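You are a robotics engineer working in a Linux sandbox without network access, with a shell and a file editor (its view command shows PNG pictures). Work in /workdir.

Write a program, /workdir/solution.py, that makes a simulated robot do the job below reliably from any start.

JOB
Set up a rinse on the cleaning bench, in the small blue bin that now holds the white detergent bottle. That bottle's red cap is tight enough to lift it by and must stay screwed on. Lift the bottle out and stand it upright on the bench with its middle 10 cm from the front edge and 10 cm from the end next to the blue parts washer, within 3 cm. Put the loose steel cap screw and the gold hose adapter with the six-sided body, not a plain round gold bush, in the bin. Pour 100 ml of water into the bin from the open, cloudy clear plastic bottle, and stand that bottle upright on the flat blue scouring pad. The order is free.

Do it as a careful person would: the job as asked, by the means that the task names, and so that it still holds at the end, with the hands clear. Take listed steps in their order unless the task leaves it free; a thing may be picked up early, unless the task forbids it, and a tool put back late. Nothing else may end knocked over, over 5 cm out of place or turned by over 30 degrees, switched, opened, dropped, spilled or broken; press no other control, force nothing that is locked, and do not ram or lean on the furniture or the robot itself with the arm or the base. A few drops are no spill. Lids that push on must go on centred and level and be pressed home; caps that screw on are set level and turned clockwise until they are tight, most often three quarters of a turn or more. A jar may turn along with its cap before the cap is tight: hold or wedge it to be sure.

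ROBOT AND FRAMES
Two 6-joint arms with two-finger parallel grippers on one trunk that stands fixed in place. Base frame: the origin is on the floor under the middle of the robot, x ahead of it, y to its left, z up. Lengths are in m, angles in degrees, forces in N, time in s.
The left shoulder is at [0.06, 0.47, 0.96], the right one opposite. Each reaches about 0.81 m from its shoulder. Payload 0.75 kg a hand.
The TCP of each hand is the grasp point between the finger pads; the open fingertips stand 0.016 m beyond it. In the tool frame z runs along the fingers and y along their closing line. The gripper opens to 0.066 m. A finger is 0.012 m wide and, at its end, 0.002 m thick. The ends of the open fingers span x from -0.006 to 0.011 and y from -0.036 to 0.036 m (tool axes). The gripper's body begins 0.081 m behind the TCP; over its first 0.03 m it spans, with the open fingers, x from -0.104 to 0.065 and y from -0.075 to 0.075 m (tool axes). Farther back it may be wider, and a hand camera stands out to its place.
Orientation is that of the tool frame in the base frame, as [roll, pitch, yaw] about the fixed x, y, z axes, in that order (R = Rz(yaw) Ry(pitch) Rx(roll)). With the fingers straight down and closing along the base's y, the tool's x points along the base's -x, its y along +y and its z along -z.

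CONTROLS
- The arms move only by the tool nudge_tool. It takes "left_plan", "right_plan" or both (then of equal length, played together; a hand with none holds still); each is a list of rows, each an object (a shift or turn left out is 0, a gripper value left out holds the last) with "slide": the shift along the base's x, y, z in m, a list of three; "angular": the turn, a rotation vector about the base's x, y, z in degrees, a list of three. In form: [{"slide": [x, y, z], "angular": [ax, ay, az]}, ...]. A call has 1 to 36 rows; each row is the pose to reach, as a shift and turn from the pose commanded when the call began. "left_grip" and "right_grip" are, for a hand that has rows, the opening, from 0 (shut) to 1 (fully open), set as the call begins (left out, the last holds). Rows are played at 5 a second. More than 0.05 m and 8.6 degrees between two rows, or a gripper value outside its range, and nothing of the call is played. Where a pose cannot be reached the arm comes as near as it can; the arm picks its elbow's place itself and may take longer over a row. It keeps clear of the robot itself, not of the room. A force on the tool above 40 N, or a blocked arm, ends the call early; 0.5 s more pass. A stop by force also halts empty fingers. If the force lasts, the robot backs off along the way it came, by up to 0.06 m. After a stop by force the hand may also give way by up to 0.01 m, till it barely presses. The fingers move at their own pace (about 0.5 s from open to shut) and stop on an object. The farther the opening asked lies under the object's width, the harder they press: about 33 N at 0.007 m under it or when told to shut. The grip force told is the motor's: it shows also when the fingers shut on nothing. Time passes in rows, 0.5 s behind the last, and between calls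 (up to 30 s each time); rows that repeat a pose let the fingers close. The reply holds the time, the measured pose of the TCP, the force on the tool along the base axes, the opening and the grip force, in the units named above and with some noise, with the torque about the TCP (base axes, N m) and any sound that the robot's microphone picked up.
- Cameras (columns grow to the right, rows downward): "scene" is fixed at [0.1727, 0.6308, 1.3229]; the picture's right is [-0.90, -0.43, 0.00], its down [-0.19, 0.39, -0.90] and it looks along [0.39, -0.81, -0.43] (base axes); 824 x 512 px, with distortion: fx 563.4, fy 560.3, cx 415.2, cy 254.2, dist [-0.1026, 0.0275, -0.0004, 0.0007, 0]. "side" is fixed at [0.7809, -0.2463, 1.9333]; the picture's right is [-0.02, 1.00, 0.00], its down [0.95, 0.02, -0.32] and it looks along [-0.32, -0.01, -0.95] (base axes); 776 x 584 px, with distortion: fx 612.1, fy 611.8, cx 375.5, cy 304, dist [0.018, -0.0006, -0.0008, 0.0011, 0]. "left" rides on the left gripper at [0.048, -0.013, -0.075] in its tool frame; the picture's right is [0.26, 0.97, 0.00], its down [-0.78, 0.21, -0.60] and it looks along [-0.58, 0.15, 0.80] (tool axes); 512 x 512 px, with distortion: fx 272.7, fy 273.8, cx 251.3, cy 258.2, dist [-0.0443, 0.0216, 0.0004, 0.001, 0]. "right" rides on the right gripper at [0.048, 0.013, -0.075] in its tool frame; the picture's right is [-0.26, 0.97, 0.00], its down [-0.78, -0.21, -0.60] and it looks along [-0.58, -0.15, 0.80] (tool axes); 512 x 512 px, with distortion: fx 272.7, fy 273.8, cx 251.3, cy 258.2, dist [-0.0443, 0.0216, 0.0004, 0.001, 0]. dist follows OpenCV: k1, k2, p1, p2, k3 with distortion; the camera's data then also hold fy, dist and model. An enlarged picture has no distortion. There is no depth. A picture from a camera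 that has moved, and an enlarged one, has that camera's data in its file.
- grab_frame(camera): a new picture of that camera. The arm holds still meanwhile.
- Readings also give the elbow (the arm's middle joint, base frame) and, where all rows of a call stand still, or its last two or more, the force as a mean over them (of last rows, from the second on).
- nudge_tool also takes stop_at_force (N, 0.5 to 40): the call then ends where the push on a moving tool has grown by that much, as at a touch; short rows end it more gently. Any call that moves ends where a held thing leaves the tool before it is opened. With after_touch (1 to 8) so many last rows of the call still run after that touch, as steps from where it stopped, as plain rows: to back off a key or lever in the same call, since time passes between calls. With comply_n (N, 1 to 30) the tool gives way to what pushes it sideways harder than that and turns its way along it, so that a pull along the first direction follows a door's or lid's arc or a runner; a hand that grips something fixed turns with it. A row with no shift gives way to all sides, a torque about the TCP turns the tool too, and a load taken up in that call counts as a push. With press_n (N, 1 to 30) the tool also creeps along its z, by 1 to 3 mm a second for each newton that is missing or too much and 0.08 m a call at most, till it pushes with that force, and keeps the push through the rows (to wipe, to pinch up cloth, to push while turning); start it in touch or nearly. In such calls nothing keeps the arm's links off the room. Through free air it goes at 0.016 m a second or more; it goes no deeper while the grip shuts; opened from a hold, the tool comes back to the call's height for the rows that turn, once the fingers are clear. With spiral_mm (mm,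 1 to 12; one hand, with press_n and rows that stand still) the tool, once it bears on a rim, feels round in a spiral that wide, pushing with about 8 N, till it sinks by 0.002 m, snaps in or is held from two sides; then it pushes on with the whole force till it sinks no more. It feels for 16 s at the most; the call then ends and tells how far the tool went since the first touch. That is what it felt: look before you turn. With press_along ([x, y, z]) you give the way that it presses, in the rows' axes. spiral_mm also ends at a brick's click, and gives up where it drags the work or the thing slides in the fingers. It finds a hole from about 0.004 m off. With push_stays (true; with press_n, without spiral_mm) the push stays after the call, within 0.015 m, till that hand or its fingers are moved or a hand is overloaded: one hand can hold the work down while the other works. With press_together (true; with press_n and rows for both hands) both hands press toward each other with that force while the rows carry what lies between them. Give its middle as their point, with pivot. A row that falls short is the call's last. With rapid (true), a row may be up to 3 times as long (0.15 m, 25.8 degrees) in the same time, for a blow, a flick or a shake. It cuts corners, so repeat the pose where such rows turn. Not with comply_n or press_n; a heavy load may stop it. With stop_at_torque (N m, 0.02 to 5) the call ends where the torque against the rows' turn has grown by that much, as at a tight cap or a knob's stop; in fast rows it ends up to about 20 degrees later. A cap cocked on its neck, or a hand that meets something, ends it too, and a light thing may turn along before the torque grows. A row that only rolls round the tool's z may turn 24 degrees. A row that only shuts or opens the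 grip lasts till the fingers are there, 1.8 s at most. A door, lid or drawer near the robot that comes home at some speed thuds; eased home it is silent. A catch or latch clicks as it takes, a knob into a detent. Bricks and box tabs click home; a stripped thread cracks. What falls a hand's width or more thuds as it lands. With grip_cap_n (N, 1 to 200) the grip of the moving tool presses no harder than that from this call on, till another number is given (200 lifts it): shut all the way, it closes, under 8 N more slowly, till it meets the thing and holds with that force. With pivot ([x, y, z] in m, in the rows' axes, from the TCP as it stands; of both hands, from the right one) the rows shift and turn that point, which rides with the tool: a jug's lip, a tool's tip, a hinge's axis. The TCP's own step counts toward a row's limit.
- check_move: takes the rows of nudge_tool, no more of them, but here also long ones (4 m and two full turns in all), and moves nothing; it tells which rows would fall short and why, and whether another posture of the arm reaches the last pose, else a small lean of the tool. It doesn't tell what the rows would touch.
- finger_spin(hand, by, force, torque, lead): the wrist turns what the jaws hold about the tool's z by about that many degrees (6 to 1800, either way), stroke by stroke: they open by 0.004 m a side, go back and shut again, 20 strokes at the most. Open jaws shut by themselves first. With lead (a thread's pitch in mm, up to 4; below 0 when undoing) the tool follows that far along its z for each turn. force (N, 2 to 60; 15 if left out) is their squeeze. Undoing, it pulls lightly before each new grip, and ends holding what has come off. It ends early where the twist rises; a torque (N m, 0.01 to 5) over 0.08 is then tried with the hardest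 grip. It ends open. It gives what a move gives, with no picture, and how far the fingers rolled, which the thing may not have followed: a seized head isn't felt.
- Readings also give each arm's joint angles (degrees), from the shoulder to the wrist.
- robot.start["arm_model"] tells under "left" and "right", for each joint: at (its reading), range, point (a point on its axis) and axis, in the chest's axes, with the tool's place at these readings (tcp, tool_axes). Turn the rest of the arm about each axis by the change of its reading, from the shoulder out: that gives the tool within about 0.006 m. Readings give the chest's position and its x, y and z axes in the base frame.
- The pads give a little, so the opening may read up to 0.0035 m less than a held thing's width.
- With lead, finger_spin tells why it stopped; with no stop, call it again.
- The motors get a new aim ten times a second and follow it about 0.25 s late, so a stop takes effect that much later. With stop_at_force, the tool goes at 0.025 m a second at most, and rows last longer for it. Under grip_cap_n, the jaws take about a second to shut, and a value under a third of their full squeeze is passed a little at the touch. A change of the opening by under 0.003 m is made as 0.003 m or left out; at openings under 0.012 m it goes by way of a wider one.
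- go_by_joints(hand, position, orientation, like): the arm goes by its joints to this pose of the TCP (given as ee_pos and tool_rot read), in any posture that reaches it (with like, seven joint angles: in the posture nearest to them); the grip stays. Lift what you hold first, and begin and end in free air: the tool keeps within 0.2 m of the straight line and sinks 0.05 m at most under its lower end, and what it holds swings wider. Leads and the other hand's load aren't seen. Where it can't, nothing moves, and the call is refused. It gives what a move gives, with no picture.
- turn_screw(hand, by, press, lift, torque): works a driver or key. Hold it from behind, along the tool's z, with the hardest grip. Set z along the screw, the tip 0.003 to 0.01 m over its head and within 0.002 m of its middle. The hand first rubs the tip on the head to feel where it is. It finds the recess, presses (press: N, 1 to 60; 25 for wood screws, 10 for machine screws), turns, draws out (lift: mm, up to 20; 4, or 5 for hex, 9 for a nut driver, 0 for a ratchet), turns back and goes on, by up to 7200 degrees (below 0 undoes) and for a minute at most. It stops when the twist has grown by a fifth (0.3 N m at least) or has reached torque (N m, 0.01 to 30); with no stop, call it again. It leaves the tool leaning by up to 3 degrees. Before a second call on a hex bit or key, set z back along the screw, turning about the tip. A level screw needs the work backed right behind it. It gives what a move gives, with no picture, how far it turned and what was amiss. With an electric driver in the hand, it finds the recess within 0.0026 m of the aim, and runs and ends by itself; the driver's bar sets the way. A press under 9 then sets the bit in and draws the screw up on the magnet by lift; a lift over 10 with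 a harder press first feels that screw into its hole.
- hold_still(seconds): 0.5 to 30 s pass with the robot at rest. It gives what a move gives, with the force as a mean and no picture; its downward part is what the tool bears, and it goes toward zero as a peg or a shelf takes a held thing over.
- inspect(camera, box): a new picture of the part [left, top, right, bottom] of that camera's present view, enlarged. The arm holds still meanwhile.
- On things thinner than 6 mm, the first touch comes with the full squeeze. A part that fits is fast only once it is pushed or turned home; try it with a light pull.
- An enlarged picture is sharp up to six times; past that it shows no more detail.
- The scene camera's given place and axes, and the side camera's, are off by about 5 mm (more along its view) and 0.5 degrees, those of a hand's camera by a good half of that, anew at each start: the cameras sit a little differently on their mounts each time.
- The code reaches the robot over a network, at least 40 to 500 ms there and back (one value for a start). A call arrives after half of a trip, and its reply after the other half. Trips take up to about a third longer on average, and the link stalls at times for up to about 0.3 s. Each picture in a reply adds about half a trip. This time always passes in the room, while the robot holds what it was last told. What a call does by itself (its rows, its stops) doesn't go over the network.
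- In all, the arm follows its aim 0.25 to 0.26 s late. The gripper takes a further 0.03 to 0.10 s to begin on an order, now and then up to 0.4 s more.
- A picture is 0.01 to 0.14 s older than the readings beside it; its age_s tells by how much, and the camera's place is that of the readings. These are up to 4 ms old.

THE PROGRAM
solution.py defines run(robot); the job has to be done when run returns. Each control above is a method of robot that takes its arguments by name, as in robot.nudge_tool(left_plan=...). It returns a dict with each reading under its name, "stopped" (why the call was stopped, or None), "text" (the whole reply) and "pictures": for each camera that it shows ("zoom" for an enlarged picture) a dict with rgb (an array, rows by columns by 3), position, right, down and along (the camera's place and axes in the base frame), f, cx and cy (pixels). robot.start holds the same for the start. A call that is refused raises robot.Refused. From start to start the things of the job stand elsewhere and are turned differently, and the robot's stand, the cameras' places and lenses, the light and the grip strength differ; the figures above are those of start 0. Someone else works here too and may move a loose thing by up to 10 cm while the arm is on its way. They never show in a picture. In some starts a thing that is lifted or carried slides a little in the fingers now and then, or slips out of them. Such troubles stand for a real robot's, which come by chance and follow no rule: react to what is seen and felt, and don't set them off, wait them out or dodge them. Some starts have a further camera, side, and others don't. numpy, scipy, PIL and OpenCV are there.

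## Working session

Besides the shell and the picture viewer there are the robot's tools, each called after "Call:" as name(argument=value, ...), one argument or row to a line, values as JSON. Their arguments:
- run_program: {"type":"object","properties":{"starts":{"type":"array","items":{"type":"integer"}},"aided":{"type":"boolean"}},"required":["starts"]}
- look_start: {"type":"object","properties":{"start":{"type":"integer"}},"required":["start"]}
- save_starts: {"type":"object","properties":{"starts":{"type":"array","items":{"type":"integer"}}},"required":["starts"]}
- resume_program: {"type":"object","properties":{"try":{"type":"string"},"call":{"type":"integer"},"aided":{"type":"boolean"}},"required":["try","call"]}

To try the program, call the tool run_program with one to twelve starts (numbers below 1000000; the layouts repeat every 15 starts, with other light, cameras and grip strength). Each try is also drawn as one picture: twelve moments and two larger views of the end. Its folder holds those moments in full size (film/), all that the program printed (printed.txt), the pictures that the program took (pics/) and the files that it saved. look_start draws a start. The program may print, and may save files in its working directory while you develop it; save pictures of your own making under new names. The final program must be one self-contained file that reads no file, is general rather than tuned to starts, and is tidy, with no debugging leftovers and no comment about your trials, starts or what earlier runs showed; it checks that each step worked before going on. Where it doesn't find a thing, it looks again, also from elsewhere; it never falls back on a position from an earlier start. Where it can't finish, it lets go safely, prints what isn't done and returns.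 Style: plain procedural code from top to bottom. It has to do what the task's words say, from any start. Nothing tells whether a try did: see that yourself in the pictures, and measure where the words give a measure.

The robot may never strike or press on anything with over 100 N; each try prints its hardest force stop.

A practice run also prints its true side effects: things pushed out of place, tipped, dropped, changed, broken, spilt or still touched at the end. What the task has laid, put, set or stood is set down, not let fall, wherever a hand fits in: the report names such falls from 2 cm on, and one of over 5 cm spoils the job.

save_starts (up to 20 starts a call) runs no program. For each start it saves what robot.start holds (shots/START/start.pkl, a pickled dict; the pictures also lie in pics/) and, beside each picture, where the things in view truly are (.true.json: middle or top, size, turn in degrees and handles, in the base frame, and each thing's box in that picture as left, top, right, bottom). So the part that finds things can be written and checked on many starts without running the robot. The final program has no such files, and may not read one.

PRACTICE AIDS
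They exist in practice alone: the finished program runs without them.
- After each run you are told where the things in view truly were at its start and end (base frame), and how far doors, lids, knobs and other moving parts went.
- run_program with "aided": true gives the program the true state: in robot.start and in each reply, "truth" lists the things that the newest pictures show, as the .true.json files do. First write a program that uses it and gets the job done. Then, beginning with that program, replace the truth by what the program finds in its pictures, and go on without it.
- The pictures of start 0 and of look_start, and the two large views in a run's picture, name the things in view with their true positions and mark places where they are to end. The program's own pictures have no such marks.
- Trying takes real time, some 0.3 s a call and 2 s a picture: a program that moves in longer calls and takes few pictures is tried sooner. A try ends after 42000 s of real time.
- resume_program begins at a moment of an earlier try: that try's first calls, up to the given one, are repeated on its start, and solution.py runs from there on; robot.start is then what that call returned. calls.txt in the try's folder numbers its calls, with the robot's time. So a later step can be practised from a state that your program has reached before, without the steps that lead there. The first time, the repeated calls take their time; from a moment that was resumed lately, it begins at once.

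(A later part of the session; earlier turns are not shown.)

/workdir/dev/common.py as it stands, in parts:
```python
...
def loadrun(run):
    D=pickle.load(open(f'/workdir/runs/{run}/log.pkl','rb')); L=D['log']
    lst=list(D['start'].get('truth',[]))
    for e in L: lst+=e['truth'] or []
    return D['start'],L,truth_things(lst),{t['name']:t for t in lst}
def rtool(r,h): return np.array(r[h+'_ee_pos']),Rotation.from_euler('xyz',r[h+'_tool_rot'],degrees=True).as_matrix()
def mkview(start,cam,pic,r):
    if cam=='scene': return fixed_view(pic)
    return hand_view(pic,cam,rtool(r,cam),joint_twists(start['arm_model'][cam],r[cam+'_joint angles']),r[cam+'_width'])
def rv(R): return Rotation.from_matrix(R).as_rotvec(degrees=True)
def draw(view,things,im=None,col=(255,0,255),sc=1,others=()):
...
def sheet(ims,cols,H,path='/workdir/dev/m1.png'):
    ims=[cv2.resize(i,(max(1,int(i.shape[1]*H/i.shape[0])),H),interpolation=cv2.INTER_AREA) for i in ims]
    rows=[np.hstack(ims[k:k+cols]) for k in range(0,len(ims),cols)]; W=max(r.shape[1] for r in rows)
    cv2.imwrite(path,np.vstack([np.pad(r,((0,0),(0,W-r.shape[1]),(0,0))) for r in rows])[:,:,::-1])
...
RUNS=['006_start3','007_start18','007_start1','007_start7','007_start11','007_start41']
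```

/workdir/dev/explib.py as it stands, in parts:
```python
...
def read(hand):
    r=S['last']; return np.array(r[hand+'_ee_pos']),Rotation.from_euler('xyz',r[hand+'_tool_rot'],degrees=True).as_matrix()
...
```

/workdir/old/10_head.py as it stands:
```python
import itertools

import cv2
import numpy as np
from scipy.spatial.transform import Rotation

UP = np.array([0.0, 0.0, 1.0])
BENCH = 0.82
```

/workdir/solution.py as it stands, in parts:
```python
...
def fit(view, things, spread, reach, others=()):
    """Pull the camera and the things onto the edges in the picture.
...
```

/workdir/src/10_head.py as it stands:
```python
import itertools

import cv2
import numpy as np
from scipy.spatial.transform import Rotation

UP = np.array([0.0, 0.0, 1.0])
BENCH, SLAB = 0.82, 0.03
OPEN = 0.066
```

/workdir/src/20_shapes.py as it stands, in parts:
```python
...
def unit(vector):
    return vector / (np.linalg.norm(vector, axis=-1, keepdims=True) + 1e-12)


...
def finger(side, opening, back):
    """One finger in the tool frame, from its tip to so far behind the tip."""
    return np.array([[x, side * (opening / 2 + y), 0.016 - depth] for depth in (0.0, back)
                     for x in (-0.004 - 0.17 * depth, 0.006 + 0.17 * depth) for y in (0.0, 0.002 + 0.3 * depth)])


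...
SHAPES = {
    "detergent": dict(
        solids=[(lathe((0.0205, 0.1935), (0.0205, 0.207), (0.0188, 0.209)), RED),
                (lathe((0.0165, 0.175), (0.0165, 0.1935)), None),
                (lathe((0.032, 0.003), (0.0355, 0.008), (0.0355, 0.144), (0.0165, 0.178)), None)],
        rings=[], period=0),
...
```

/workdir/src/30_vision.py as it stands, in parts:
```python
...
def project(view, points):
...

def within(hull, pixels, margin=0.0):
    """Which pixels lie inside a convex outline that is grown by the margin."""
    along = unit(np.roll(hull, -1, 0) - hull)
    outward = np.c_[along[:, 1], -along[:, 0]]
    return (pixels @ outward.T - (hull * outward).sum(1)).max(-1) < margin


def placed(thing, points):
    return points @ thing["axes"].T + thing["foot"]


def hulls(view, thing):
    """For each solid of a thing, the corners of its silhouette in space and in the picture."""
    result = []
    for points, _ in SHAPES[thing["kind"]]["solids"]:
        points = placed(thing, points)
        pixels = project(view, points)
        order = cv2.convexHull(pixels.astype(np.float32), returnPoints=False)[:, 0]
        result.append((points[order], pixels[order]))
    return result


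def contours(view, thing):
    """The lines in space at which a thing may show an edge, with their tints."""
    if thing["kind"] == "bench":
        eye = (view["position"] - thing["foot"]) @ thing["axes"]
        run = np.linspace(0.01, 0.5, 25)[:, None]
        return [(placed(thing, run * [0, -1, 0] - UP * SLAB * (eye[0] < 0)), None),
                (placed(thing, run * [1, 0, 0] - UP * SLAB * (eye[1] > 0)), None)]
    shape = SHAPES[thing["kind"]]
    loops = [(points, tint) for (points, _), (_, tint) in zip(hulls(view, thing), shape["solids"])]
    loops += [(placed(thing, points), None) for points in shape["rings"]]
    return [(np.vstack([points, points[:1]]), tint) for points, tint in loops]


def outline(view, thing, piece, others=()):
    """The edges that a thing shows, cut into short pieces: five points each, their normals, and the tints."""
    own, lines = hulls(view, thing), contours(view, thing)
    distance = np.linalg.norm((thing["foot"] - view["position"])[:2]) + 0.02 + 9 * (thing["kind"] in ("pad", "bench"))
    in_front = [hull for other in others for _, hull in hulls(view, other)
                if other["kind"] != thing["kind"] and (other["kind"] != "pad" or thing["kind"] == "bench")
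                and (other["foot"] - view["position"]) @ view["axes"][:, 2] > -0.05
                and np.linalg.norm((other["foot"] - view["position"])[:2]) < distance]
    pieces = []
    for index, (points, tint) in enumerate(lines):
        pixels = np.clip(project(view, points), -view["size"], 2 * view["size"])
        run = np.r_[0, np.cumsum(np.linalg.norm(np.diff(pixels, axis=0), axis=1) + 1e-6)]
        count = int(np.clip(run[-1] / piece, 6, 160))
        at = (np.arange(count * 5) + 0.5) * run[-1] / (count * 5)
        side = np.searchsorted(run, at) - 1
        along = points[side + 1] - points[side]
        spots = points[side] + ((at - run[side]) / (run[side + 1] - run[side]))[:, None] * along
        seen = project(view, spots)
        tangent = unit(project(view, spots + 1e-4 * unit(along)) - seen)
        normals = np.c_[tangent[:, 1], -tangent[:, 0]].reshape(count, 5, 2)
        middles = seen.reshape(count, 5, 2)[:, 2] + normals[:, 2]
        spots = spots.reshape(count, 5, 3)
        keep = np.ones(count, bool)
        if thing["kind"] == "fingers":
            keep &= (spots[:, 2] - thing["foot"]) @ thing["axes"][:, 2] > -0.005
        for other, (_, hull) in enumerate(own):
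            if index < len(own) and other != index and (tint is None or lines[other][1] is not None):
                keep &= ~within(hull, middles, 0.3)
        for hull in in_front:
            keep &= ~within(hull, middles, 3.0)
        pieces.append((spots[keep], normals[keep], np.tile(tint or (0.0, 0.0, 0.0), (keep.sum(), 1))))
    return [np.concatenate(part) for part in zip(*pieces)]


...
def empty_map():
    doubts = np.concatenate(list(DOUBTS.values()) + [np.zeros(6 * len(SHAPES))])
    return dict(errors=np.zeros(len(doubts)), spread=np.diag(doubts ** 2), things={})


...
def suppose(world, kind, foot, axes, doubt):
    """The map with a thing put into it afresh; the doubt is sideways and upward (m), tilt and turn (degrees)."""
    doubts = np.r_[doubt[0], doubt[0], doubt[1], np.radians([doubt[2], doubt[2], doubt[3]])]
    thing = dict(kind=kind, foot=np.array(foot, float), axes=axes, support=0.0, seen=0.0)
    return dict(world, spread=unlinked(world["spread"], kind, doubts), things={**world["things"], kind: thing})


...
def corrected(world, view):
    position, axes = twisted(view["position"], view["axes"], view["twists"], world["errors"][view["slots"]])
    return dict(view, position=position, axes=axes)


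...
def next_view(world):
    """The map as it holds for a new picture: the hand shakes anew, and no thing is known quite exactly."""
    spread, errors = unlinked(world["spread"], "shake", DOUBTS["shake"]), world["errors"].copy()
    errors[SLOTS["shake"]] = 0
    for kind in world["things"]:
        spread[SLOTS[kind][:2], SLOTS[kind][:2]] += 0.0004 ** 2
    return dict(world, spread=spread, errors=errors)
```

View /workdir/dev/m1.png

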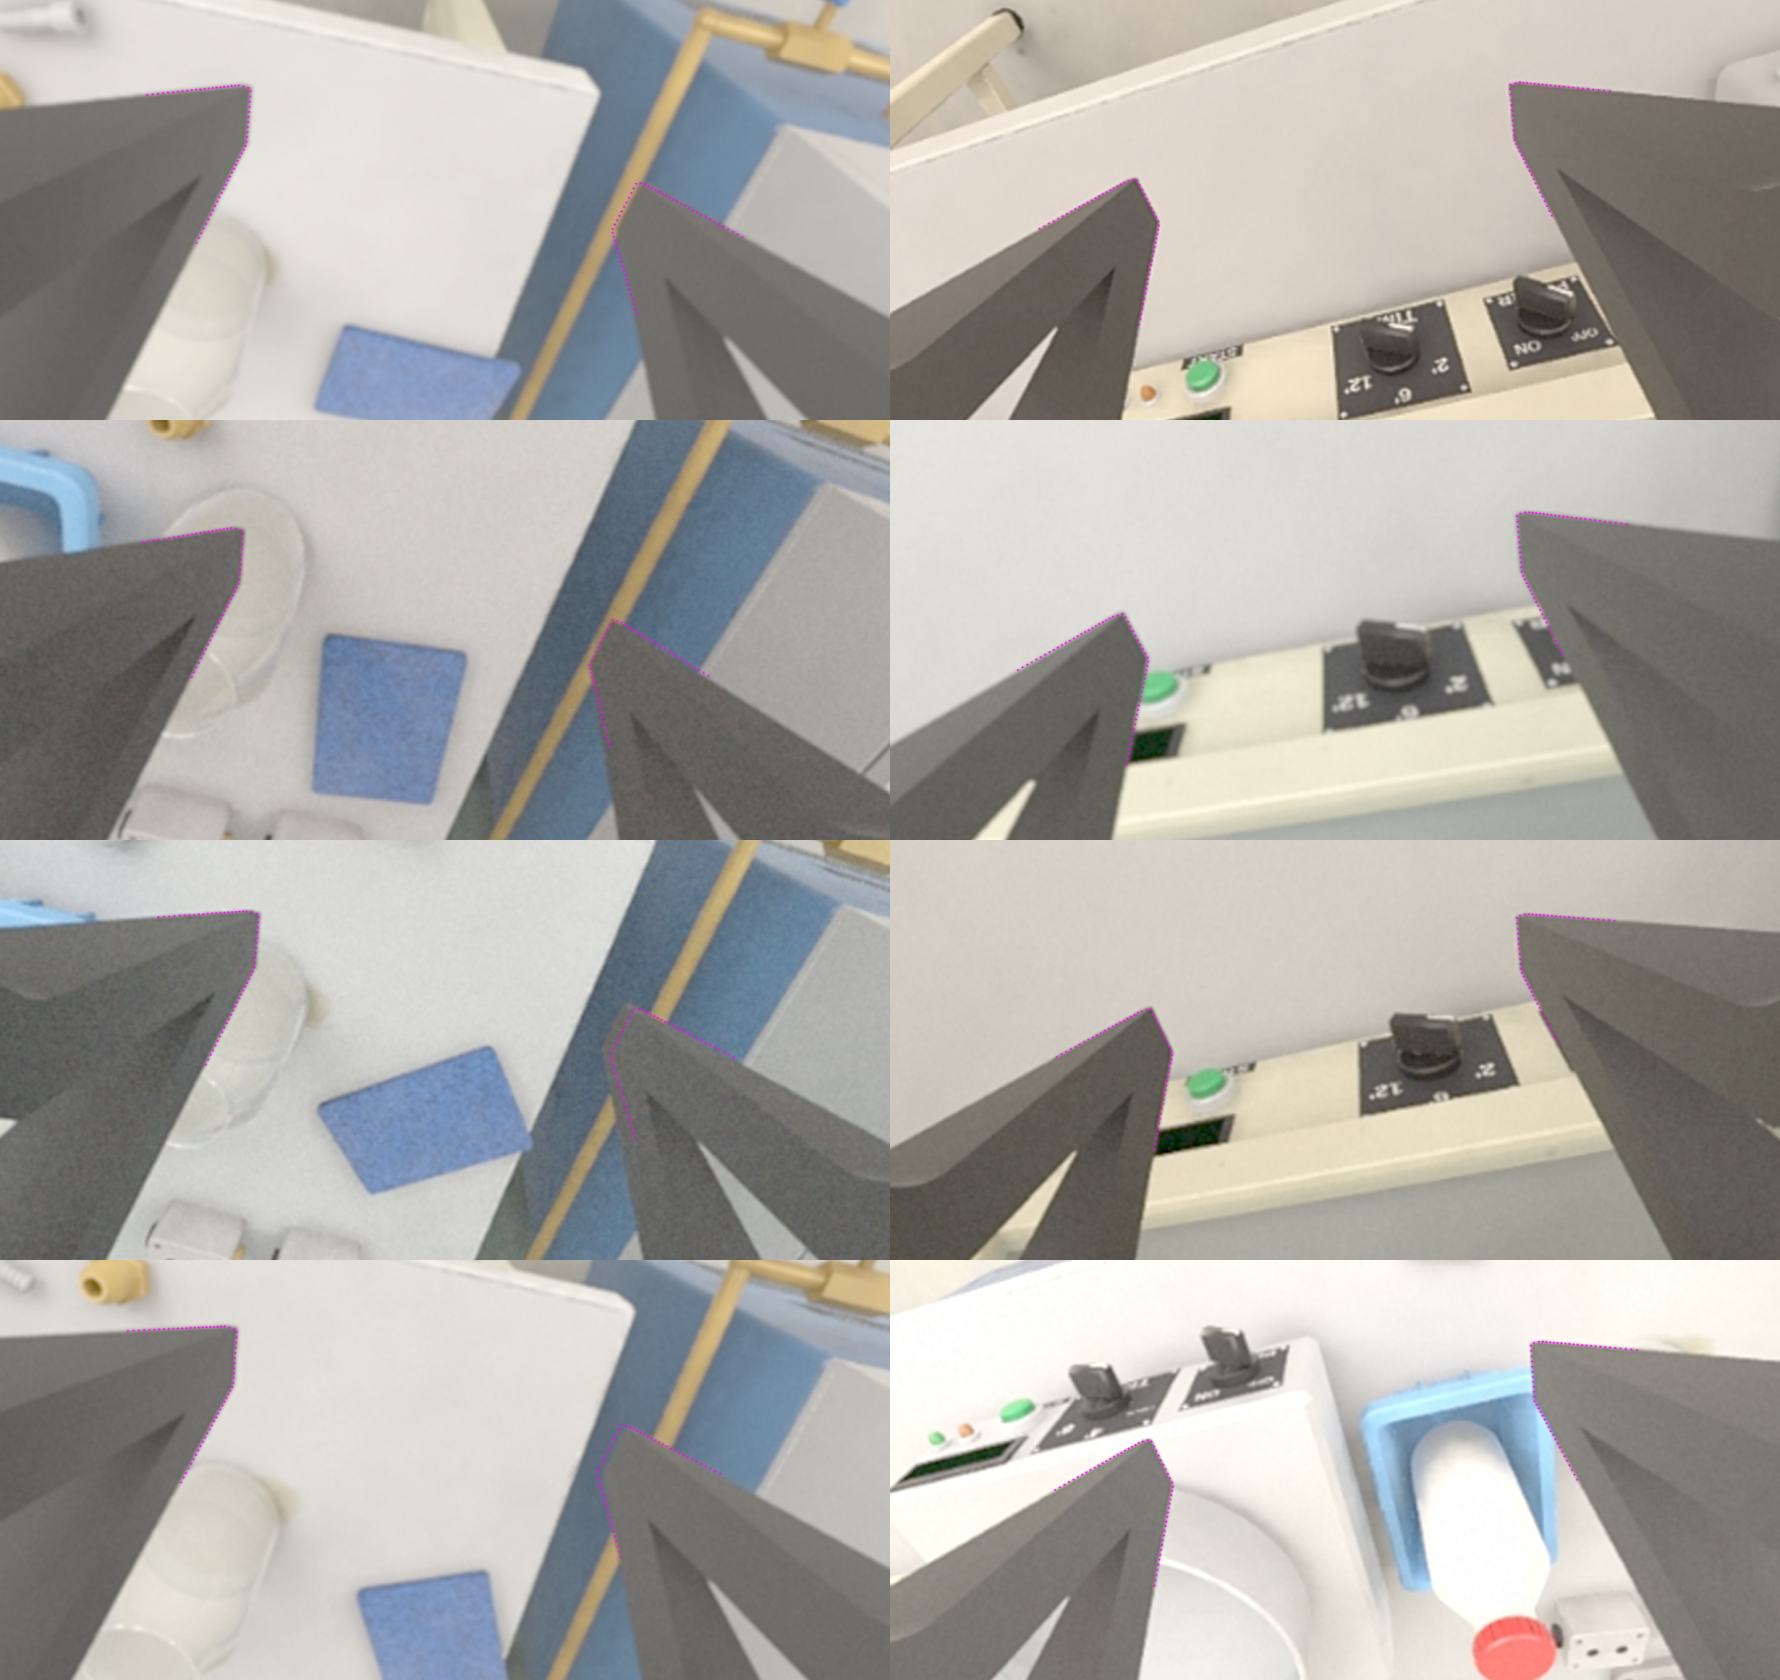

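```bash
cd /workdir; python - <<'E'
s=open('src/20_shapes.py').read()
s=s.replace('''[[x, side * (opening / 2 + y), 0.016 - depth] for depth in (0.0, back)
                     for x in (-0.004 - 0.17 * depth, 0.006 + 0.17 * depth) for y in (0.0, 0.002 + 0.3 * depth)]''','''[[x, side * (opening / 2 + y), 0.0163 - depth] for depth in (0.0, back)
                     for x in (-0.0013 - 0.11 * depth, 0.0088 + 0.245 * depth) for y in (-0.0005, 0.001 + 0.3 * depth)]''')
open('src/20_shapes.py','w').write(s)
E
cat > dev/t_hand2.py <<'E'
exec(open('/workdir/dev/common.py').read())
def mount(w,start,L,h):
    es=[e for e in L if e['cam']==h and e['tag']=='survey']; e=es[0]
    pic=dict(e['pic'],rgb=np.max([x['pic']['rgb'] for x in es],0)); v=mkview(start,h,pic,e['read'])
    v=dict(v,twists=v['twists'][-6:],slots=v['slots'][-6:],hidden=v['hidden']*0)
    w=fit(suppose(w,'fingers',*rtool(e['read'],h),[0,0,0,0]),v,['fingers'],24); s=w['things'].pop('fingers')['support']
    return w,s
if __name__=='__main__':
  for run in RUNS:
    start,L,T,_=loadrun(run); w=empty_map(); T.pop('bench',None)
    for k,t in T.items(): w=suppose(w,k,t['foot'],t['axes'],[0.0005,0.0005,0.1,0.5])
    print(run); ims=[]
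    for h in ('left','right'):
        w,s=mount(w,start,L,h); print(' mount',h,round(s,2),(w['errors'][SLOTS[h+' camera']]*1000).round(1))
    first=set()
    for i in range(2,len(L)):
        e=L[i]; h=e['cam']; v=mkview(start,h,e['pic'],e['read']); w=next_view(w); kinds=list(T)
        before=corrected(w,v)
        if h not in first:
            first.add(h); c=[]
            for j in [None]+[(k,sg) for k in (3,4,5) for sg in (1,-1)]:
                st=np.zeros(len(w['errors']))
                if j: st[SLOTS[h+' arm'][j[0]]]=j[1]*0.06
                c.append(fit(w,v,kinds,24,st))
            w=max(c,key=lambda m:sum(m['things'][k]['support']*m['things'][k]['seen'] for k in kinds))
        else: w=fit(w,v,kinds,12)
        c=corrected(w,v)
        print(i,h[0],e['tag'],'sup',[int(w['things'][k]['support']*100) for k in kinds],'strain %.0f'%w['strain'],'dpos',((c['position']-before['position'])*1000).round(),'drot',rv(c['axes']@before['axes'].T).round(1),'dq',np.degrees(w['errors'][SLOTS[h+' arm']]).round(1))
        ims.append(draw(c,list(w['things'].values())))
    sheet(ims,5,360,f'dev/h_{run}.png')
E
time python dev/t_hand2.py
```

```text
006_start3
 mount left 0.93 [-0.6 -0.6  1.2  1.6 -0.5 -0.3]
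 mount right 0.94 [ 1.5 -1.3 -3.8  0.9 -0.2  0.2]
2 l survey sup [84, 82, 92, 93, 79, 85] strain 3 dpos [-2. -0. -2.] drot [ 0.2 -1.1 -2.5] dq [ 1.1 -0.3  0.5 -0.7 -0.7 -1.6]
3 l survey sup [80, 84, 91, 91, 82, 68] strain 4 dpos [-1.  2.  2.] drot [ 0.3 -0.2  0.1] dq [ 1.  -0.5  0.3 -0.8 -0.3 -1.8]
4 l survey sup [82, 80, 88, 94, 0, 63] strain 4 dpos [-0.  1.  0.] drot [ 0.2 -0.2  0.4] dq [ 0.7 -0.6  0.4 -0.6 -0.3 -2. ]
5 r survey sup [78, 82, 93, 86, 71, 55] strain 6 dpos [-4. -1.  1.] drot [-1.4 -1.6 -0.8] dq [ 1.1 -0.5  0.1 -2.5  0.3  1.1]
6 r survey sup [70, 85, 93, 88, 70, 57] strain 3 dpos [ 0. -1. -2.] drot [ 0.2 -0.1  0.1] dq [ 1.  -0.6  0.4 -2.4  0.1  1. ]
7 r survey sup [77, 71, 92, 89, 68, 65] strain 3 dpos [-1.  1. -1.] drot [-0.1 -0.2 -0.1] dq [ 1.2 -0.7  0.5 -2.6 -0.   1.2]
8 r survey sup [83, 75, 89, 87, 0, 0] strain 2 dpos [ 1. -1. -0.] drot [ 0.1  0.1 -0.1] dq [ 1.1 -0.7  0.5 -2.5 -0.1  1.1]
9 r cap sup [65, 81, 0, 90, 0, 0] strain 1 dpos [-0.  0. -1.] drot [-0.   0.1 -0.1] dq [ 1.  -0.8  0.7 -2.4 -0.2  1. ]
10 r cap sup [59, 96, 0, 0, 0, 0] strain 1 dpos [ 1.  0. -2.] drot [-0.  -0.1 -0.1] dq [ 1.  -0.7  0.7 -2.4 -0.1  1. ]
11 r cap sup [0, 0, 0, 0, 0, 0] strain 0 dpos [0. 0. 0.] drot [ 0.  0. -0.] dq [ 1.  -0.7  0.7 -2.4 -0.1  1. ]
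12 l jar sup [0, 0, 0, 0, 0, 0] strain 0 dpos [0. 0. 0.] drot [0. 0. 0.] dq [ 0.7 -0.6  0.4 -0.6 -0.3 -2. ]
13 l jar sup [0, 0, 0, 0, 0, 0] strain 0 dpos [0. 0. 0.] drot [ 0. -0. -0.] dq [ 0.7 -0.6  0.4 -0.6 -0.3 -2. ]
14 l jar sup [0, 0, 0, 0, 0, 0] strain 0 dpos [0. 0. 0.] drot [ 0. -0. -0.] dq [ 0.7 -0.6  0.4 -0.6 -0.3 -2. ]
15 l jar sup [0, 0, 0, 0, 0, 0] strain 0 dpos [0. 0. 0.] drot [ 0.  0. -0.] dq [ 0.7 -0.6  0.4 -0.6 -0.3 -2. ]
16 l jar sup [0, 0, 0, 0, 0, 0] strain 0 dpos [0. 0. 0.] drot [-0. -0.  0.] dq [ 0.7 -0.6  0.4 -0.6 -0.3 -2. ]
007_start18
 mount left 0.92 [-5.3  1.6  2.1  0.2 -2.9 -1. ]
 mount right 0.94 [-0.4 -0.3 -0.  -1.9 -0.7  2.1]
2 l survey sup [84, 82, 92, 95, 81, 73] strain 3 dpos [-2. -1. -1.] drot [ 0.3 -0.7 -2.7] dq [ 1.  -0.1  0.3 -0.5 -0.4 -1.8]
3 l survey sup [79, 85, 86, 91, 82, 77] strain 5 dpos [-1.  3.  2.] drot [ 0.5 -0.2  0.1] dq [ 0.8 -0.3  0.1 -0.6  0.  -2.1]
4 l survey sup [85, 82, 81, 94, 0, 62] strain 4 dpos [-1.  2. -0.] drot [ 0.2 -0.4  0.4] dq [ 0.6 -0.5  0.4 -0.5 -0.1 -2.3]
5 r survey sup [78, 76, 93, 86, 67, 57] strain 6 dpos [-3. -1.  0.] drot [-1.2 -1.9 -0.9] dq [ 1.2 -0.6  0.4 -2.6 -0.1  1.3]
6 r survey sup [69, 80, 94, 87, 64, 60] strain 4 dpos [-1. -1. -2.] drot [ 0.2 -0.2  0.2] dq [ 1.3 -0.8  0.8 -2.7 -0.4  1.2]
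7 r survey sup [80, 74, 92, 87, 62, 62] strain 3 dpos [-2.  1. -1.] drot [-0.1 -0.3  0.1] dq [ 1.5 -0.9  1.  -2.9 -0.6  1.4]
8 r survey sup [84, 80, 92, 83, 0, 0] strain 4 dpos [ 0. -2. -1.] drot [-0.1  0.2 -0.1] dq [ 1.3 -0.9  1.  -2.8 -0.5  1.3]
9 r cap sup [64, 69, 0, 95, 0, 0] strain 2 dpos [ 1. -0. -1.] drot [-0.1 -0.  -0.5] dq [ 1.2 -0.8  0.9 -2.5 -0.4  1.1]
10 r cap sup [60, 77, 0, 0, 0, 0] strain 1 dpos [ 1.  0. -1.] drot [ 0.2 -0.1 -0.1] dq [ 1.2 -0.7  0.8 -2.5 -0.3  1.1]
11 r cap sup [0, 0, 0, 0, 0, 0] strain 0 dpos [0. 0. 0.] drot [-0.  0. -0.] dq [ 1.2 -0.7  0.8 -2.5 -0.3  1.1]
12 l jar sup [0, 0, 0, 0, 0, 0] strain 0 dpos [0. 0. 0.] drot [0. 0. 0.] dq [ 0.6 -0.5  0.3 -0.5 -0.1 -2.2]
13 l jar sup [0, 0, 0, 0, 0, 0] strain 0 dpos [0. 0. 0.] drot [-0.  0.  0.] dq [ 0.6 -0.5  0.3 -0.5 -0.1 -2.2]
14 l jar sup [0, 0, 0, 0, 0, 0] strain 0 dpos [0. 0. 0.] drot [-0.  0. -0.] dq [ 0.6 -0.5  0.3 -0.5 -0.1 -2.2]
15 l jar sup [0, 0, 0, 0, 0, 0] strain 0 dpos [0. 0. 0.] drot [-0.  0. -0.] dq [ 0.6 -0.5  0.3 -0.5 -0.1 -2.2]
16 l jar sup [0, 0, 0, 0, 0, 0] strain 0 dpos [0. 0. 0.] drot [-0. -0. -0.] dq [ 0.6 -0.5  0.3 -0.5 -0.1 -2.2]
007_start1
 mount left 0.93 [-1.3  1.8  1.7 -1.1 -0.6  1.4]
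 mount right 0.94 [ 1.6 -1.3  2.4 -1.6  1.7  2.5]
2 l survey sup [85, 74, 92, 89, 66, 40] strain 2 dpos [-2.  2. -1.] drot [-0.4  1.5 -0.1] dq [-0.6 -0.2  0.5  1.3  0.4 -0.4]
3 l survey sup [88, 78, 90, 93, 71, 41] strain 1 dpos [-1.  1.  1.] drot [-0.   0.2  0.2] dq [-0.6 -0.4  0.6  1.4  0.6 -0.3]
4 l survey sup [86, 80, 91, 94, 66, 42] strain 1 dpos [-1.  1. -0.] drot [ 0.  -0.1  0.1] dq [-0.6 -0.6  0.8  1.4  0.5 -0.4]
5 r survey sup [86, 74, 91, 91, 69, 73] strain 4 dpos [-8. -1.  0.] drot [1.3 1.8 0.5] dq [-0.1 -0.8  0.7  2.1  0.6  0.1]
6 r survey sup [0, 78, 94, 95, 75, 65] strain 1 dpos [ 2. -1. -1.] drot [-0.1  0.2  0. ] dq [-0.4 -0.7  0.7  2.4  0.6 -0.3]
7 r survey sup [81, 77, 96, 89, 71, 63] strain 1 dpos [ 1. -2. -0.] drot [0.2 0.1 0. ] dq [-0.7 -0.7  0.8  2.6  0.6 -0.5]
8 r survey sup [81, 77, 95, 93, 0, 56] strain 1 dpos [ 1. -1. -0.] drot [ 0.1 -0.  -0. ] dq [-0.8 -0.8  0.8  2.7  0.5 -0.6]
9 r cap sup [0, 0, 0, 0, 0, 0] strain 0 dpos [0. 0. 0.] drot [0. 0. 0.] dq [-0.8 -0.8  0.8  2.7  0.5 -0.6]
10 r cap sup [0, 0, 0, 0, 0, 0] strain 0 dpos [0. 0. 0.] drot [ 0. -0. -0.] dq [-0.8 -0.8  0.8  2.7  0.5 -0.6]
11 r cap sup [0, 0, 0, 0, 0, 0] strain 0 dpos [0. 0. 0.] drot [-0.  0.  0.] dq [-0.8 -0.8  0.8  2.7  0.5 -0.6]
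12 l jar sup [0, 0, 0, 0, 0, 0] strain 0 dpos [0. 0. 0.] drot [ 0. -0. -0.] dq [-0.7 -0.5  0.6  1.5  0.6 -0.4]
13 l jar sup [0, 0, 0, 0, 0, 0] strain 0 dpos [0. 0. 0.] drot [-0. -0.  0.] dq [-0.7 -0.5  0.6  1.5  0.6 -0.4]
14 l jar sup [0, 70, 0, 0, 0, 0] strain 4 dpos [ 3. -1.  2.] drot [-0.3 -0.   0.2] dq [-0.8 -0.4  0.3  1.6  0.9 -0.4]
15 l jar sup [0, 56, 0, 0, 0, 0] strain 3 dpos [-0. -3. -1.] drot [-0.3  0.2 -0.2] dq [-0.7 -0.3  0.   1.6  1.1 -0.3]
16 l jar sup [0, 63, 0, 0, 0, 0] strain 5 dpos [-0. -1. -3.] drot [-0.1  0.2 -0. ] dq [-0.7 -0.1 -0.1  1.6  1.2 -0.3]
007_start7
 mount left 0.88 [-3.3 -0.8  3.3  1.6 -1.7  1.3]
 mount right 0.93 [-3.5  1.1  0.9 -1.9 -1.9 -1.2]
2 l survey sup [80, 83, 94, 87, 76, 0] strain 3 dpos [-6. -0.  2.] drot [-1.4  0.2  0.9] dq [ 0.3 -0.9  0.4  1.  -0.3  1.3]
3 l survey sup [85, 82, 84, 88, 79, 51] strain 3 dpos [-1.  2.  1.] drot [ 0.1 -0.3  0.2] dq [ 0.1 -1.2  0.5  1.  -0.2  1.1]
4 l survey sup [91, 78, 90, 87, 0, 78] strain 4 dpos [-0.  0. -1.] drot [ 0.2 -0.3  0.3] dq [ 0.  -1.2  0.7  1.  -0.4  1. ]
5 r survey sup [84, 70, 95, 92, 77, 65] strain 6 dpos [-6. -3.  6.] drot [ 3.1  2.1 -0.2] dq [-1.1 -1.1  0.1  3.5  0.5  0.3]
6 r survey sup [83, 77, 96, 92, 75, 66] strain 2 dpos [-1. -1. -1.] drot [ 0.2 -0.   0.1] dq [-1.1 -1.2  0.5  3.6  0.2  0.3]
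7 r survey sup [78, 75, 96, 94, 73, 73] strain 2 dpos [-0. -1. -1.] drot [ 0.1  0.  -0.1] dq [-1.1 -1.3  0.7  3.6  0.1  0.3]
8 r survey sup [83, 80, 95, 92, 0, 0] strain 2 dpos [-0. -1. -1.] drot [ 0.1  0.1 -0.2] dq [-1.2 -1.3  0.7  3.6  0.1  0.3]
9 r cap sup [68, 96, 97, 97, 0, 0] strain 2 dpos [-1.  2.  1.] drot [0.3 0.1 0. ] dq [-1.1 -1.3  0.7  3.5  0.1  0.5]
10 r cap sup [62, 95, 97, 96, 0, 0] strain 1 dpos [0. 1. 0.] drot [ 0.2  0.1 -0. ] dq [-1.  -1.2  0.6  3.5  0.1  0.6]
11 r cap sup [0, 0, 0, 0, 0, 0] strain 0 dpos [0. 0. 0.] drot [-0.  0.  0.] dq [-1.  -1.2  0.6  3.5  0.1  0.6]
12 l jar sup [72, 65, 0, 0, 0, 0] strain 6 dpos [-1. -1. -3.] drot [0.2 0.7 0.3] dq [-0.2 -1.   0.6  1.4 -0.3  0.7]
13 l jar sup [62, 79, 0, 66, 0, 0] strain 5 dpos [-1. -1. -3.] drot [-0.   0.3  0.2] dq [-0.3 -0.8  0.3  1.6 -0.1  0.6]
14 l jar sup [59, 81, 0, 90, 0, 0] strain 4 dpos [-2.  0. -2.] drot [0.2 0.1 0.2] dq [-0.3 -0.8  0.3  1.6 -0.1  0.5]
15 l jar sup [0, 0, 0, 0, 0, 0] strain 0 dpos [0. 0. 0.] drot [ 0.  0. -0.] dq [-0.3 -0.8  0.3  1.6 -0.1  0.5]
16 l jar sup [0, 0, 0, 0, 0, 0] strain 0 dpos [0. 0. 0.] drot [ 0. -0. -0.] dq [-0.3 -0.8  0.3  1.6 -0.1  0.5]
007_start11
 mount left 0.9 [-2.4 -0.1 -0.2  0.7 -1.9  1. ]
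 mount right 0.94 [-2.9 -2.   1.3 -1.6 -1.3  4. ]
2 l survey sup [82, 81, 94, 89, 78, 58] strain 6 dpos [-6.  2.  1.] drot [-2.1 -0.3 -4.6] dq [ 0.8 -1.2  0.7  1.5 -1.  -3.5]
3 l survey sup [80, 82, 96, 88, 77, 53] strain 4 dpos [ 0.  3. -1.] drot [ 0.4 -0.4  0.2] dq [ 0.4 -1.4  0.9  1.5 -1.  -4. ]
4 l survey sup [0, 82, 89, 87, 84, 61] strain 6 dpos [ 1.  2. -2.] drot [ 0.1 -0.2  0.4] dq [-0.  -1.5  1.2  1.7 -1.1 -4.4]
5 r survey sup [76, 79, 94, 94, 78, 59] strain 3 dpos [-3. -3.  2.] drot [-0.9  1.6 -0.3] dq [-0.3  0.  -0.4  0.3  2.   0.2]
6 r survey sup [61, 81, 95, 93, 78, 68] strain 2 dpos [ 2. -1. -0.] drot [0.  0.1 0.1] dq [-0.5 -0.  -0.3  0.5  2.  -0.1]
7 r survey sup [57, 86, 96, 93, 77, 58] strain 1 dpos [ 1.  0. -0.] drot [ 0.2 -0.  -0. ] dq [-0.6 -0.  -0.3  0.6  1.9 -0.2]
8 r survey sup [91, 81, 95, 90, 0, 0] strain 4 dpos [1. 0. 0.] drot [ 0.3  0.2 -0. ] dq [-0.6 -0.1 -0.2  0.7  1.8 -0.2]
9 r cap sup [62, 94, 0, 96, 0, 0] strain 2 dpos [-0.  1. -0.] drot [0.4 0.1 0. ] dq [-0.6 -0.1 -0.1  0.7  1.7 -0. ]
10 r cap sup [59, 0, 0, 0, 0, 0] strain 1 dpos [ 1.  1. -1.] drot [ 0.2 -0.1 -0. ] dq [-0.6 -0.  -0.2  0.7  1.8  0. ]
11 r cap sup [62, 0, 0, 0, 0, 0] strain 1 dpos [ 1.  1. -0.] drot [-0.  -0.2 -0. ] dq [-0.5  0.  -0.3  0.6  1.9  0.1]
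12 l jar sup [71, 44, 0, 0, 0, 0] strain 3 dpos [ 1.  0. -1.] drot [0.7 0.2 0. ] dq [-0.3 -1.4  1.   1.9 -1.  -4.9]
13 l jar sup [0, 0, 0, 0, 0, 0] strain 0 dpos [0. 0. 0.] drot [-0. -0. -0.] dq [-0.3 -1.4  1.   1.9 -1.  -4.9]
14 l jar sup [0, 0, 0, 0, 0, 0] strain 0 dpos [0. 0. 0.] drot [ 0. -0. -0.] dq [-0.3 -1.4  1.   1.9 -1.  -4.9]
15 l jar sup [0, 0, 0, 0, 0, 0] strain 0 dpos [0. 0. 0.] drot [-0.  0. -0.] dq [-0.3 -1.4  1.   1.9 -1.  -4.9]
16 l jar sup [0, 46, 0, 0, 0, 0] strain 2 dpos [-0.  1. -2.] drot [-0.2  0.1  0.2] dq [-0.4 -1.3  0.9  2.  -0.9 -4.9]
007_start41
 mount left 0.87 [ 1.2 -4.5 -1.7  4.6  0.3 -0.8]
 mount right 0.75 [ 1.4  2.8  2.8 -3.5  2.2  0.1]
2 l survey sup [81, 84, 94, 91, 79, 65] strain 6 dpos [-6.  2.  1.] drot [-2.  -0.3 -4.5] dq [ 0.7 -1.2  0.7  1.5 -0.9 -3.5]
3 l survey sup [84, 86, 96, 88, 78, 63] strain 4 dpos [ 0.  3. -1.] drot [ 0.4 -0.5  0.1] dq [ 0.3 -1.4  1.   1.4 -0.9 -4. ]
4 l survey sup [72, 84, 89, 87, 88, 58] strain 5 dpos [ 1.  2. -2.] drot [ 0.1 -0.2  0.4] dq [-0.1 -1.5  1.2  1.7 -1.  -4.4]
5 r survey sup [86, 83, 96, 96, 82, 68] strain 3 dpos [-1. -2. -1.] drot [-0.4  1.4 -0.6] dq [-0.4  0.1  0.1  0.5  1.1  0.4]
6 r survey sup [57, 84, 95, 95, 80, 60] strain 1 dpos [ 0.  0. -0.] drot [-0.  -0.   0.1] dq [-0.4  0.1  0.1  0.5  1.   0.4]
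7 r survey sup [0, 85, 96, 96, 83, 60] strain 1 dpos [ 0. -0. -0.] drot [0.1 0.1 0. ] dq [-0.4  0.1  0.2  0.5  0.9  0.3]
8 r survey sup [89, 85, 96, 93, 0, 0] strain 3 dpos [ 1. -0.  0.] drot [0.2 0.1 0. ] dq [-0.5  0.1  0.2  0.6  0.9  0.3]
9 r cap sup [60, 89, 97, 97, 0, 0] strain 4 dpos [4. 0. 1.] drot [ 0.2 -0.2 -0.6] dq [-0.6  0.3 -0.4  0.7  1.5  0.2]
10 r cap sup [57, 0, 0, 0, 0, 0] strain 2 dpos [2. 0. 0.] drot [ 0.2 -0.2 -0.1] dq [-0.6  0.4 -0.5  0.7  1.7  0.3]
11 r cap sup [0, 0, 0, 0, 0, 0] strain 0 dpos [0. 0. 0.] drot [-0.  0. -0.] dq [-0.6  0.4 -0.5  0.7  1.7  0.3]
12 l jar sup [46, 59, 0, 0, 0, 0] strain 1 dpos [ 2.  0. -1.] drot [0.2 0.1 0.1] dq [-0.3 -1.4  1.   1.9 -0.9 -4.8]
13 l jar sup [73, 42, 0, 0, 0, 0] strain 1 dpos [ 0.  0. -1.] drot [0.3 0.  0. ] dq [-0.4 -1.3  0.9  1.9 -0.8 -4.9]
14 l jar sup [67, 85, 56, 0, 0, 0] strain 12 dpos [-1.  2. -4.] drot [ 0.2  0.3 -0. ] dq [-0.4 -1.2  0.9  1.9 -0.7 -4.9]
15 l jar sup [0, 0, 0, 0, 0, 0] strain 0 dpos [0. 0. 0.] drot [ 0.  0. -0.] dq [-0.4 -1.2  0.9  1.9 -0.7 -4.9]
16 l jar sup [0, 0, 0, 0, 0, 0] strain 0 dpos [0. 0. 0.] drot [-0.  0. -0.] dq [-0.4 -1.2  0.9  1.9 -0.7 -4.9]
real	0m14.191s
user	0m27.552s
sys	0m0.120s
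```

```bash
cd /workdir; python - <<'E'
s=open('src/30_vision.py').read()
a=s.index('def within('); b=s.index('def contours(')
s=s[:a]+'''def placed(thing, points):
    return points @ thing["axes"].T + thing["foot"]


def hulls(view, thing):
    """For each solid of a thing, the corners of its silhouette, in space."""
    result = []
    for points, _ in SHAPES[thing["kind"]]["solids"]:
        points = placed(thing, points)
        rays = unit(points - view["position"])
        ahead = unit(rays.mean(0))
        right = unit(np.cross([0.3, 0.5, 0.8], ahead))
        flat = rays @ np.c_[right, np.cross(ahead, right)] / np.maximum(rays @ ahead, 0.02)[:, None]
        result.append(points[cv2.convexHull((1000 * flat).astype(np.float32), returnPoints=False)[:, 0]])
    return result


def within(view, hull, points, margin):
    """Which points appear inside a silhouette that is grown by the margin (pixels)."""
    rays = hull - view["position"]
    outward = unit(np.cross(np.roll(rays, -1, 0), rays))
    return (unit(points - view["position"]) @ outward.T).max(-1) < margin / view["focal"][0]


'''+s[b:]
s=s.replace('''    loops = [(points, tint) for (points, _), (_, tint) in zip(hulls(view, thing), shape["solids"])]''','''    loops = [(hull, tint) for hull, (_, tint) in zip(hulls(view, thing), shape["solids"])]''')
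s=s.replace('''    in_front = [hull for other in others for _, hull in hulls(view, other)
                if other["kind"] != thing["kind"] and (other["kind"] != "pad" or thing["kind"] == "bench")
                and (other["foot"] - view["position"]) @ view["axes"][:, 2] > -0.05
                and np.linalg.norm((other["foot"] - view["position"])[:2]) < distance]''','''    in_front = [hull for other in others
                if other["kind"] != thing["kind"] and (other["kind"] != "pad" or thing["kind"] == "bench")
                and np.linalg.norm((other["foot"] - view["position"])[:2]) < distance for hull in hulls(view, other)]''')
s=s.replace('''        seen = project(view, spots)
        tangent = unit(project(view, spots + 1e-4 * unit(along)) - seen)
''','''        tangent = unit(project(view, spots + 1e-4 * unit(along)) - project(view, spots))
''').replace('''        middles = seen.reshape(count, 5, 2)[:, 2] + normals[:, 2]
''','')
s=s.replace('''        for other, (_, hull) in enumerate(own):''','''        for other, hull in enumerate(own):''').replace("within(hull, middles, 0.3)","within(view, hull, spots[:, 2], 0.3)").replace("within(hull, middles, 3.0)","within(view, hull, spots[:, 2], 3.0)")
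s=s.replace('''    own, lines = hulls(view, thing), contours(view, thing)
''','''    lines = contours(view, thing)
    own = [points[:-1] for points, _ in lines[:len(SHAPES[thing["kind"]]["solids"])]]
''')
open('src/30_vision.py','w').write(s)
s=open('src/10_head.py').read()
open('dev/common.py','r+').write("import os\nos.environ['OMP_NUM_THREADS']=os.environ['OPENBLAS_NUM_THREADS']='1'\n"+open('dev/common.py').read())
E
python dev/t_hand2.py | grep -E "start|jar|cap" | cut -c1-110
```

```text
006_start3
9 r cap sup [64, 82, 0, 90, 0, 0] strain 1 dpos [-0.  0. -1.] drot [-0.1  0.1 -0.1] dq [ 1.  -0.7  0.6 -2.4 -0
10 r cap sup [59, 95, 0, 95, 0, 0] strain 1 dpos [ 1. -0. -1.] drot [ 0.  0. -0.] dq [ 1.  -0.7  0.7 -2.4 -0.2
11 r cap sup [56, 93, 0, 95, 0, 0] strain 1 dpos [ 0.  0. -1.] drot [-0.1  0.  -0.1] dq [ 1.  -0.7  0.6 -2.4 -
12 l jar sup [64, 85, 0, 0, 0, 0] strain 7 dpos [-0.  1. -4.] drot [0.8 0.3 0.2] dq [ 0.6 -0.5  0.5 -0.3 -0.4 
13 l jar sup [56, 83, 0, 75, 0, 0] strain 9 dpos [ 2. -1. -4.] drot [ 0.4 -0.   0.7] dq [ 0.3 -0.3  0.2 -0.1 -
14 l jar sup [60, 87, 0, 88, 0, 0] strain 3 dpos [ 0.  1. -2.] drot [ 0.3 -0.   0.3] dq [ 0.3 -0.2  0.2  0.  -
15 l jar sup [62, 82, 0, 0, 0, 0] strain 2 dpos [-0.  0. -1.] drot [0.  0.2 0.1] dq [ 0.3 -0.1  0.1  0.1 -0.  
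16 l jar sup [66, 86, 0, 0, 0, 0] strain 1 dpos [-0.  1. -1.] drot [ 0.1  0.1 -0.1] dq [ 0.2 -0.1  0.1  0.1 -0
007_start18
9 r cap sup [66, 79, 0, 95, 0, 0] strain 1 dpos [ 1. -0. -1.] drot [-0.   0.  -0.4] dq [ 1.1 -0.8  0.9 -2.4 -0
10 r cap sup [58, 87, 0, 93, 0, 0] strain 1 dpos [ 1.  1. -0.] drot [ 0.1 -0.1 -0.2] dq [ 1.1 -0.7  0.8 -2.4 -
11 r cap sup [58, 95, 0, 96, 0, 0] strain 2 dpos [ 1.  1. -1.] drot [ 0.   0.1 -0.1] dq [ 1.1 -0.7  0.7 -2.3 -
12 l jar sup [73, 72, 0, 0, 0, 0] strain 3 dpos [-0.  1. -2.] drot [0.3 0.4 0.3] dq [ 0.5 -0.5  0.5 -0.3 -0.2 
13 l jar sup [64, 82, 0, 35, 0, 0] strain 6 dpos [ 1.  1. -4.] drot [ 0.2 -0.1  0.3] dq [ 0.4 -0.3  0.3 -0.1 -
14 l jar sup [59, 86, 0, 89, 0, 0] strain 4 dpos [ 1.  1. -1.] drot [ 0.5 -0.1  0.3] dq [ 0.3 -0.3  0.3 -0.   
15 l jar sup [66, 81, 0, 0, 0, 0] strain 3 dpos [-0.  1. -1.] drot [ 0.2 -0.2 -0.3] dq [ 0.3 -0.2  0.3 -0.1  0
16 l jar sup [71, 83, 0, 0, 0, 0] strain 2 dpos [-1.  1. -1.] drot [ 0.3 -0.  -0. ] dq [ 0.3 -0.2  0.3 -0.1  0
007_start1
9 r cap sup [61, 0, 98, 96, 0, 0] strain 1 dpos [ 1. -1. -0.] drot [ 0.1 -0.  -0.4] dq [-1.  -0.7  0.7  2.9  0
10 r cap sup [56, 0, 97, 89, 0, 0] strain 1 dpos [ 1. -0. -1.] drot [ 0.1 -0.  -0.2] dq [-1.  -0.6  0.6  3.   
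11 r cap sup [57, 0, 98, 96, 0, 0] strain 1 dpos [ 1.  0. -1.] drot [ 0.1  0.1 -0.1] dq [-1.  -0.6  0.5  3.   
12 l jar sup [59, 86, 0, 96, 0, 0] strain 3 dpos [-0. -5.  0.] drot [-0.6  0.4 -0.4] dq [-0.6 -0.2  0.   1.5  
13 l jar sup [62, 75, 0, 88, 0, 0] strain 9 dpos [ 0. -1. -3.] drot [-0.3  0.4  0.5] dq [-0.7  0.1 -0.3  1.7  
14 l jar sup [49, 85, 0, 91, 0, 0] strain 3 dpos [ 1.  1. -1.] drot [-0.2  0.3  0.2] dq [-0.7  0.1 -0.4  1.8  
15 l jar sup [64, 71, 0, 91, 0, 0] strain 1 dpos [-1. -0. -1.] drot [-0.1  0.1 -0. ] dq [-0.7  0.2 -0.4  1.8  
16 l jar sup [83, 61, 0, 92, 0, 0] strain 4 dpos [ 2. -1.  1.] drot [-0.   0.  -0.2] dq [-0.7  0.2 -0.5  1.8  
007_start7
9 r cap sup [67, 97, 97, 97, 0, 0] strain 2 dpos [-1.  2.  1.] drot [0.3 0.1 0. ] dq [-1.1 -1.3  0.6  3.5  0.1
10 r cap sup [59, 95, 0, 96, 0, 0] strain 1 dpos [-0.  1.  0.] drot [ 0.2  0.1 -0. ] dq [-1.  -1.2  0.6  3.5  
11 r cap sup [59, 0, 0, 97, 0, 0] strain 1 dpos [-0.  1. -1.] drot [ 0.2  0.1 -0. ] dq [-1.  -1.2  0.6  3.5  0
12 l jar sup [71, 66, 0, 0, 0, 0] strain 7 dpos [-1. -1. -3.] drot [0.2 0.7 0.2] dq [-0.2 -1.1  0.6  1.4 -0.2 
13 l jar sup [60, 77, 0, 66, 0, 0] strain 6 dpos [-1. -1. -4.] drot [-0.1  0.2  0.3] dq [-0.3 -0.8  0.3  1.6 -
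14 l jar sup [56, 82, 0, 91, 0, 0] strain 4 dpos [-2.  0. -2.] drot [0.3 0.1 0.2] dq [-0.3 -0.8  0.3  1.6 -0. 
15 l jar sup [51, 84, 0, 0, 0, 0] strain 4 dpos [-2.  0. -2.] drot [0.1 0.3 0. ] dq [-0.3 -0.7  0.3  1.6 -0.  
16 l jar sup [61, 66, 0, 0, 0, 0] strain 2 dpos [-0. -0. -1.] drot [-0.3 -0.1 -0.1] dq [-0.2 -0.7  0.3  1.6  0
007_start11
9 r cap sup [62, 95, 0, 96, 0, 0] strain 2 dpos [-0.  1. -0.] drot [0.4 0.1 0.1] dq [-0.6 -0.1 -0.1  0.7  1.7 
10 r cap sup [59, 94, 0, 0, 0, 0] strain 1 dpos [ 0.  1. -0.] drot [ 0.2 -0.1 -0. ] dq [-0.6 -0.1 -0.2  0.7  1
11 r cap sup [56, 0, 0, 0, 0, 0] strain 1 dpos [ 1.  0. -0.] drot [ 0.  -0.1 -0. ] dq [-0.6 -0.  -0.2  0.6  1.
12 l jar sup [75, 47, 0, 0, 0, 0] strain 3 dpos [ 1.  0. -1.] drot [0.6 0.3 0. ] dq [-0.3 -1.4  1.   1.9 -0.9 
13 l jar sup [75, 52, 0, 0, 0, 0] strain 8 dpos [-2.  1. -3.] drot [-0.   0.3  0.1] dq [-0.3 -1.2  0.9  2.  -0
14 l jar sup [58, 83, 83, 0, 0, 0] strain 7 dpos [-1.  2. -3.] drot [ 0.3  0.1 -0.1] dq [-0.4 -1.1  0.9  2.  -
15 l jar sup [0, 75, 0, 0, 0, 0] strain 12 dpos [-3.  1. -4.] drot [0.1 0.3 0.1] dq [-0.4 -1.   0.8  2.1 -0.8 
16 l jar sup [0, 72, 0, 0, 0, 0] strain 4 dpos [-0.  1. -2.] drot [0.2 0.1 0.1] dq [-0.4 -0.9  0.8  2.1 -0.8 -
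007_start41
9 r cap sup [65, 92, 0, 97, 0, 0] strain 3 dpos [3. 0. 1.] drot [ 0.2 -0.2 -0.6] dq [-0.7  0.3 -0.3  0.8  1.5 
10 r cap sup [58, 88, 0, 0, 0, 0] strain 2 dpos [1. 1. 0.] drot [ 0.3 -0.2 -0.2] dq [-0.6  0.4 -0.5  0.8  1.7 
11 r cap sup [58, 0, 0, 0, 0, 0] strain 1 dpos [2. 0. 1.] drot [ 0.1 -0.1 -0.1] dq [-0.6  0.5 -0.6  0.8  1.8  
12 l jar sup [43, 57, 0, 0, 0, 0] strain 1 dpos [ 2.  1. -2.] drot [0.4 0.1 0.2] dq [-0.3 -1.4  1.   1.9 -0.8 
13 l jar sup [72, 44, 0, 0, 0, 0] strain 0 dpos [ 0.  0. -1.] drot [0.1 0.  0. ] dq [-0.4 -1.3  0.9  1.9 -0.8 
14 l jar sup [67, 86, 53, 0, 0, 0] strain 12 dpos [-1.  3. -5.] drot [ 0.3  0.2 -0. ] dq [-0.4 -1.2  0.9  1.9 
15 l jar sup [0, 46, 0, 0, 0, 0] strain 2 dpos [ 1. -0. -1.] drot [-0.3  0.1  0.1] dq [-0.4 -1.1  0.8  2.  -0.
16 l jar sup [0, 58, 0, 0, 0, 0] strain 2 dpos [ 2. -1. -0.] drot [-0.   0.1  0. ] dq [-0.5 -1.1  0.8  2.  -0.
```

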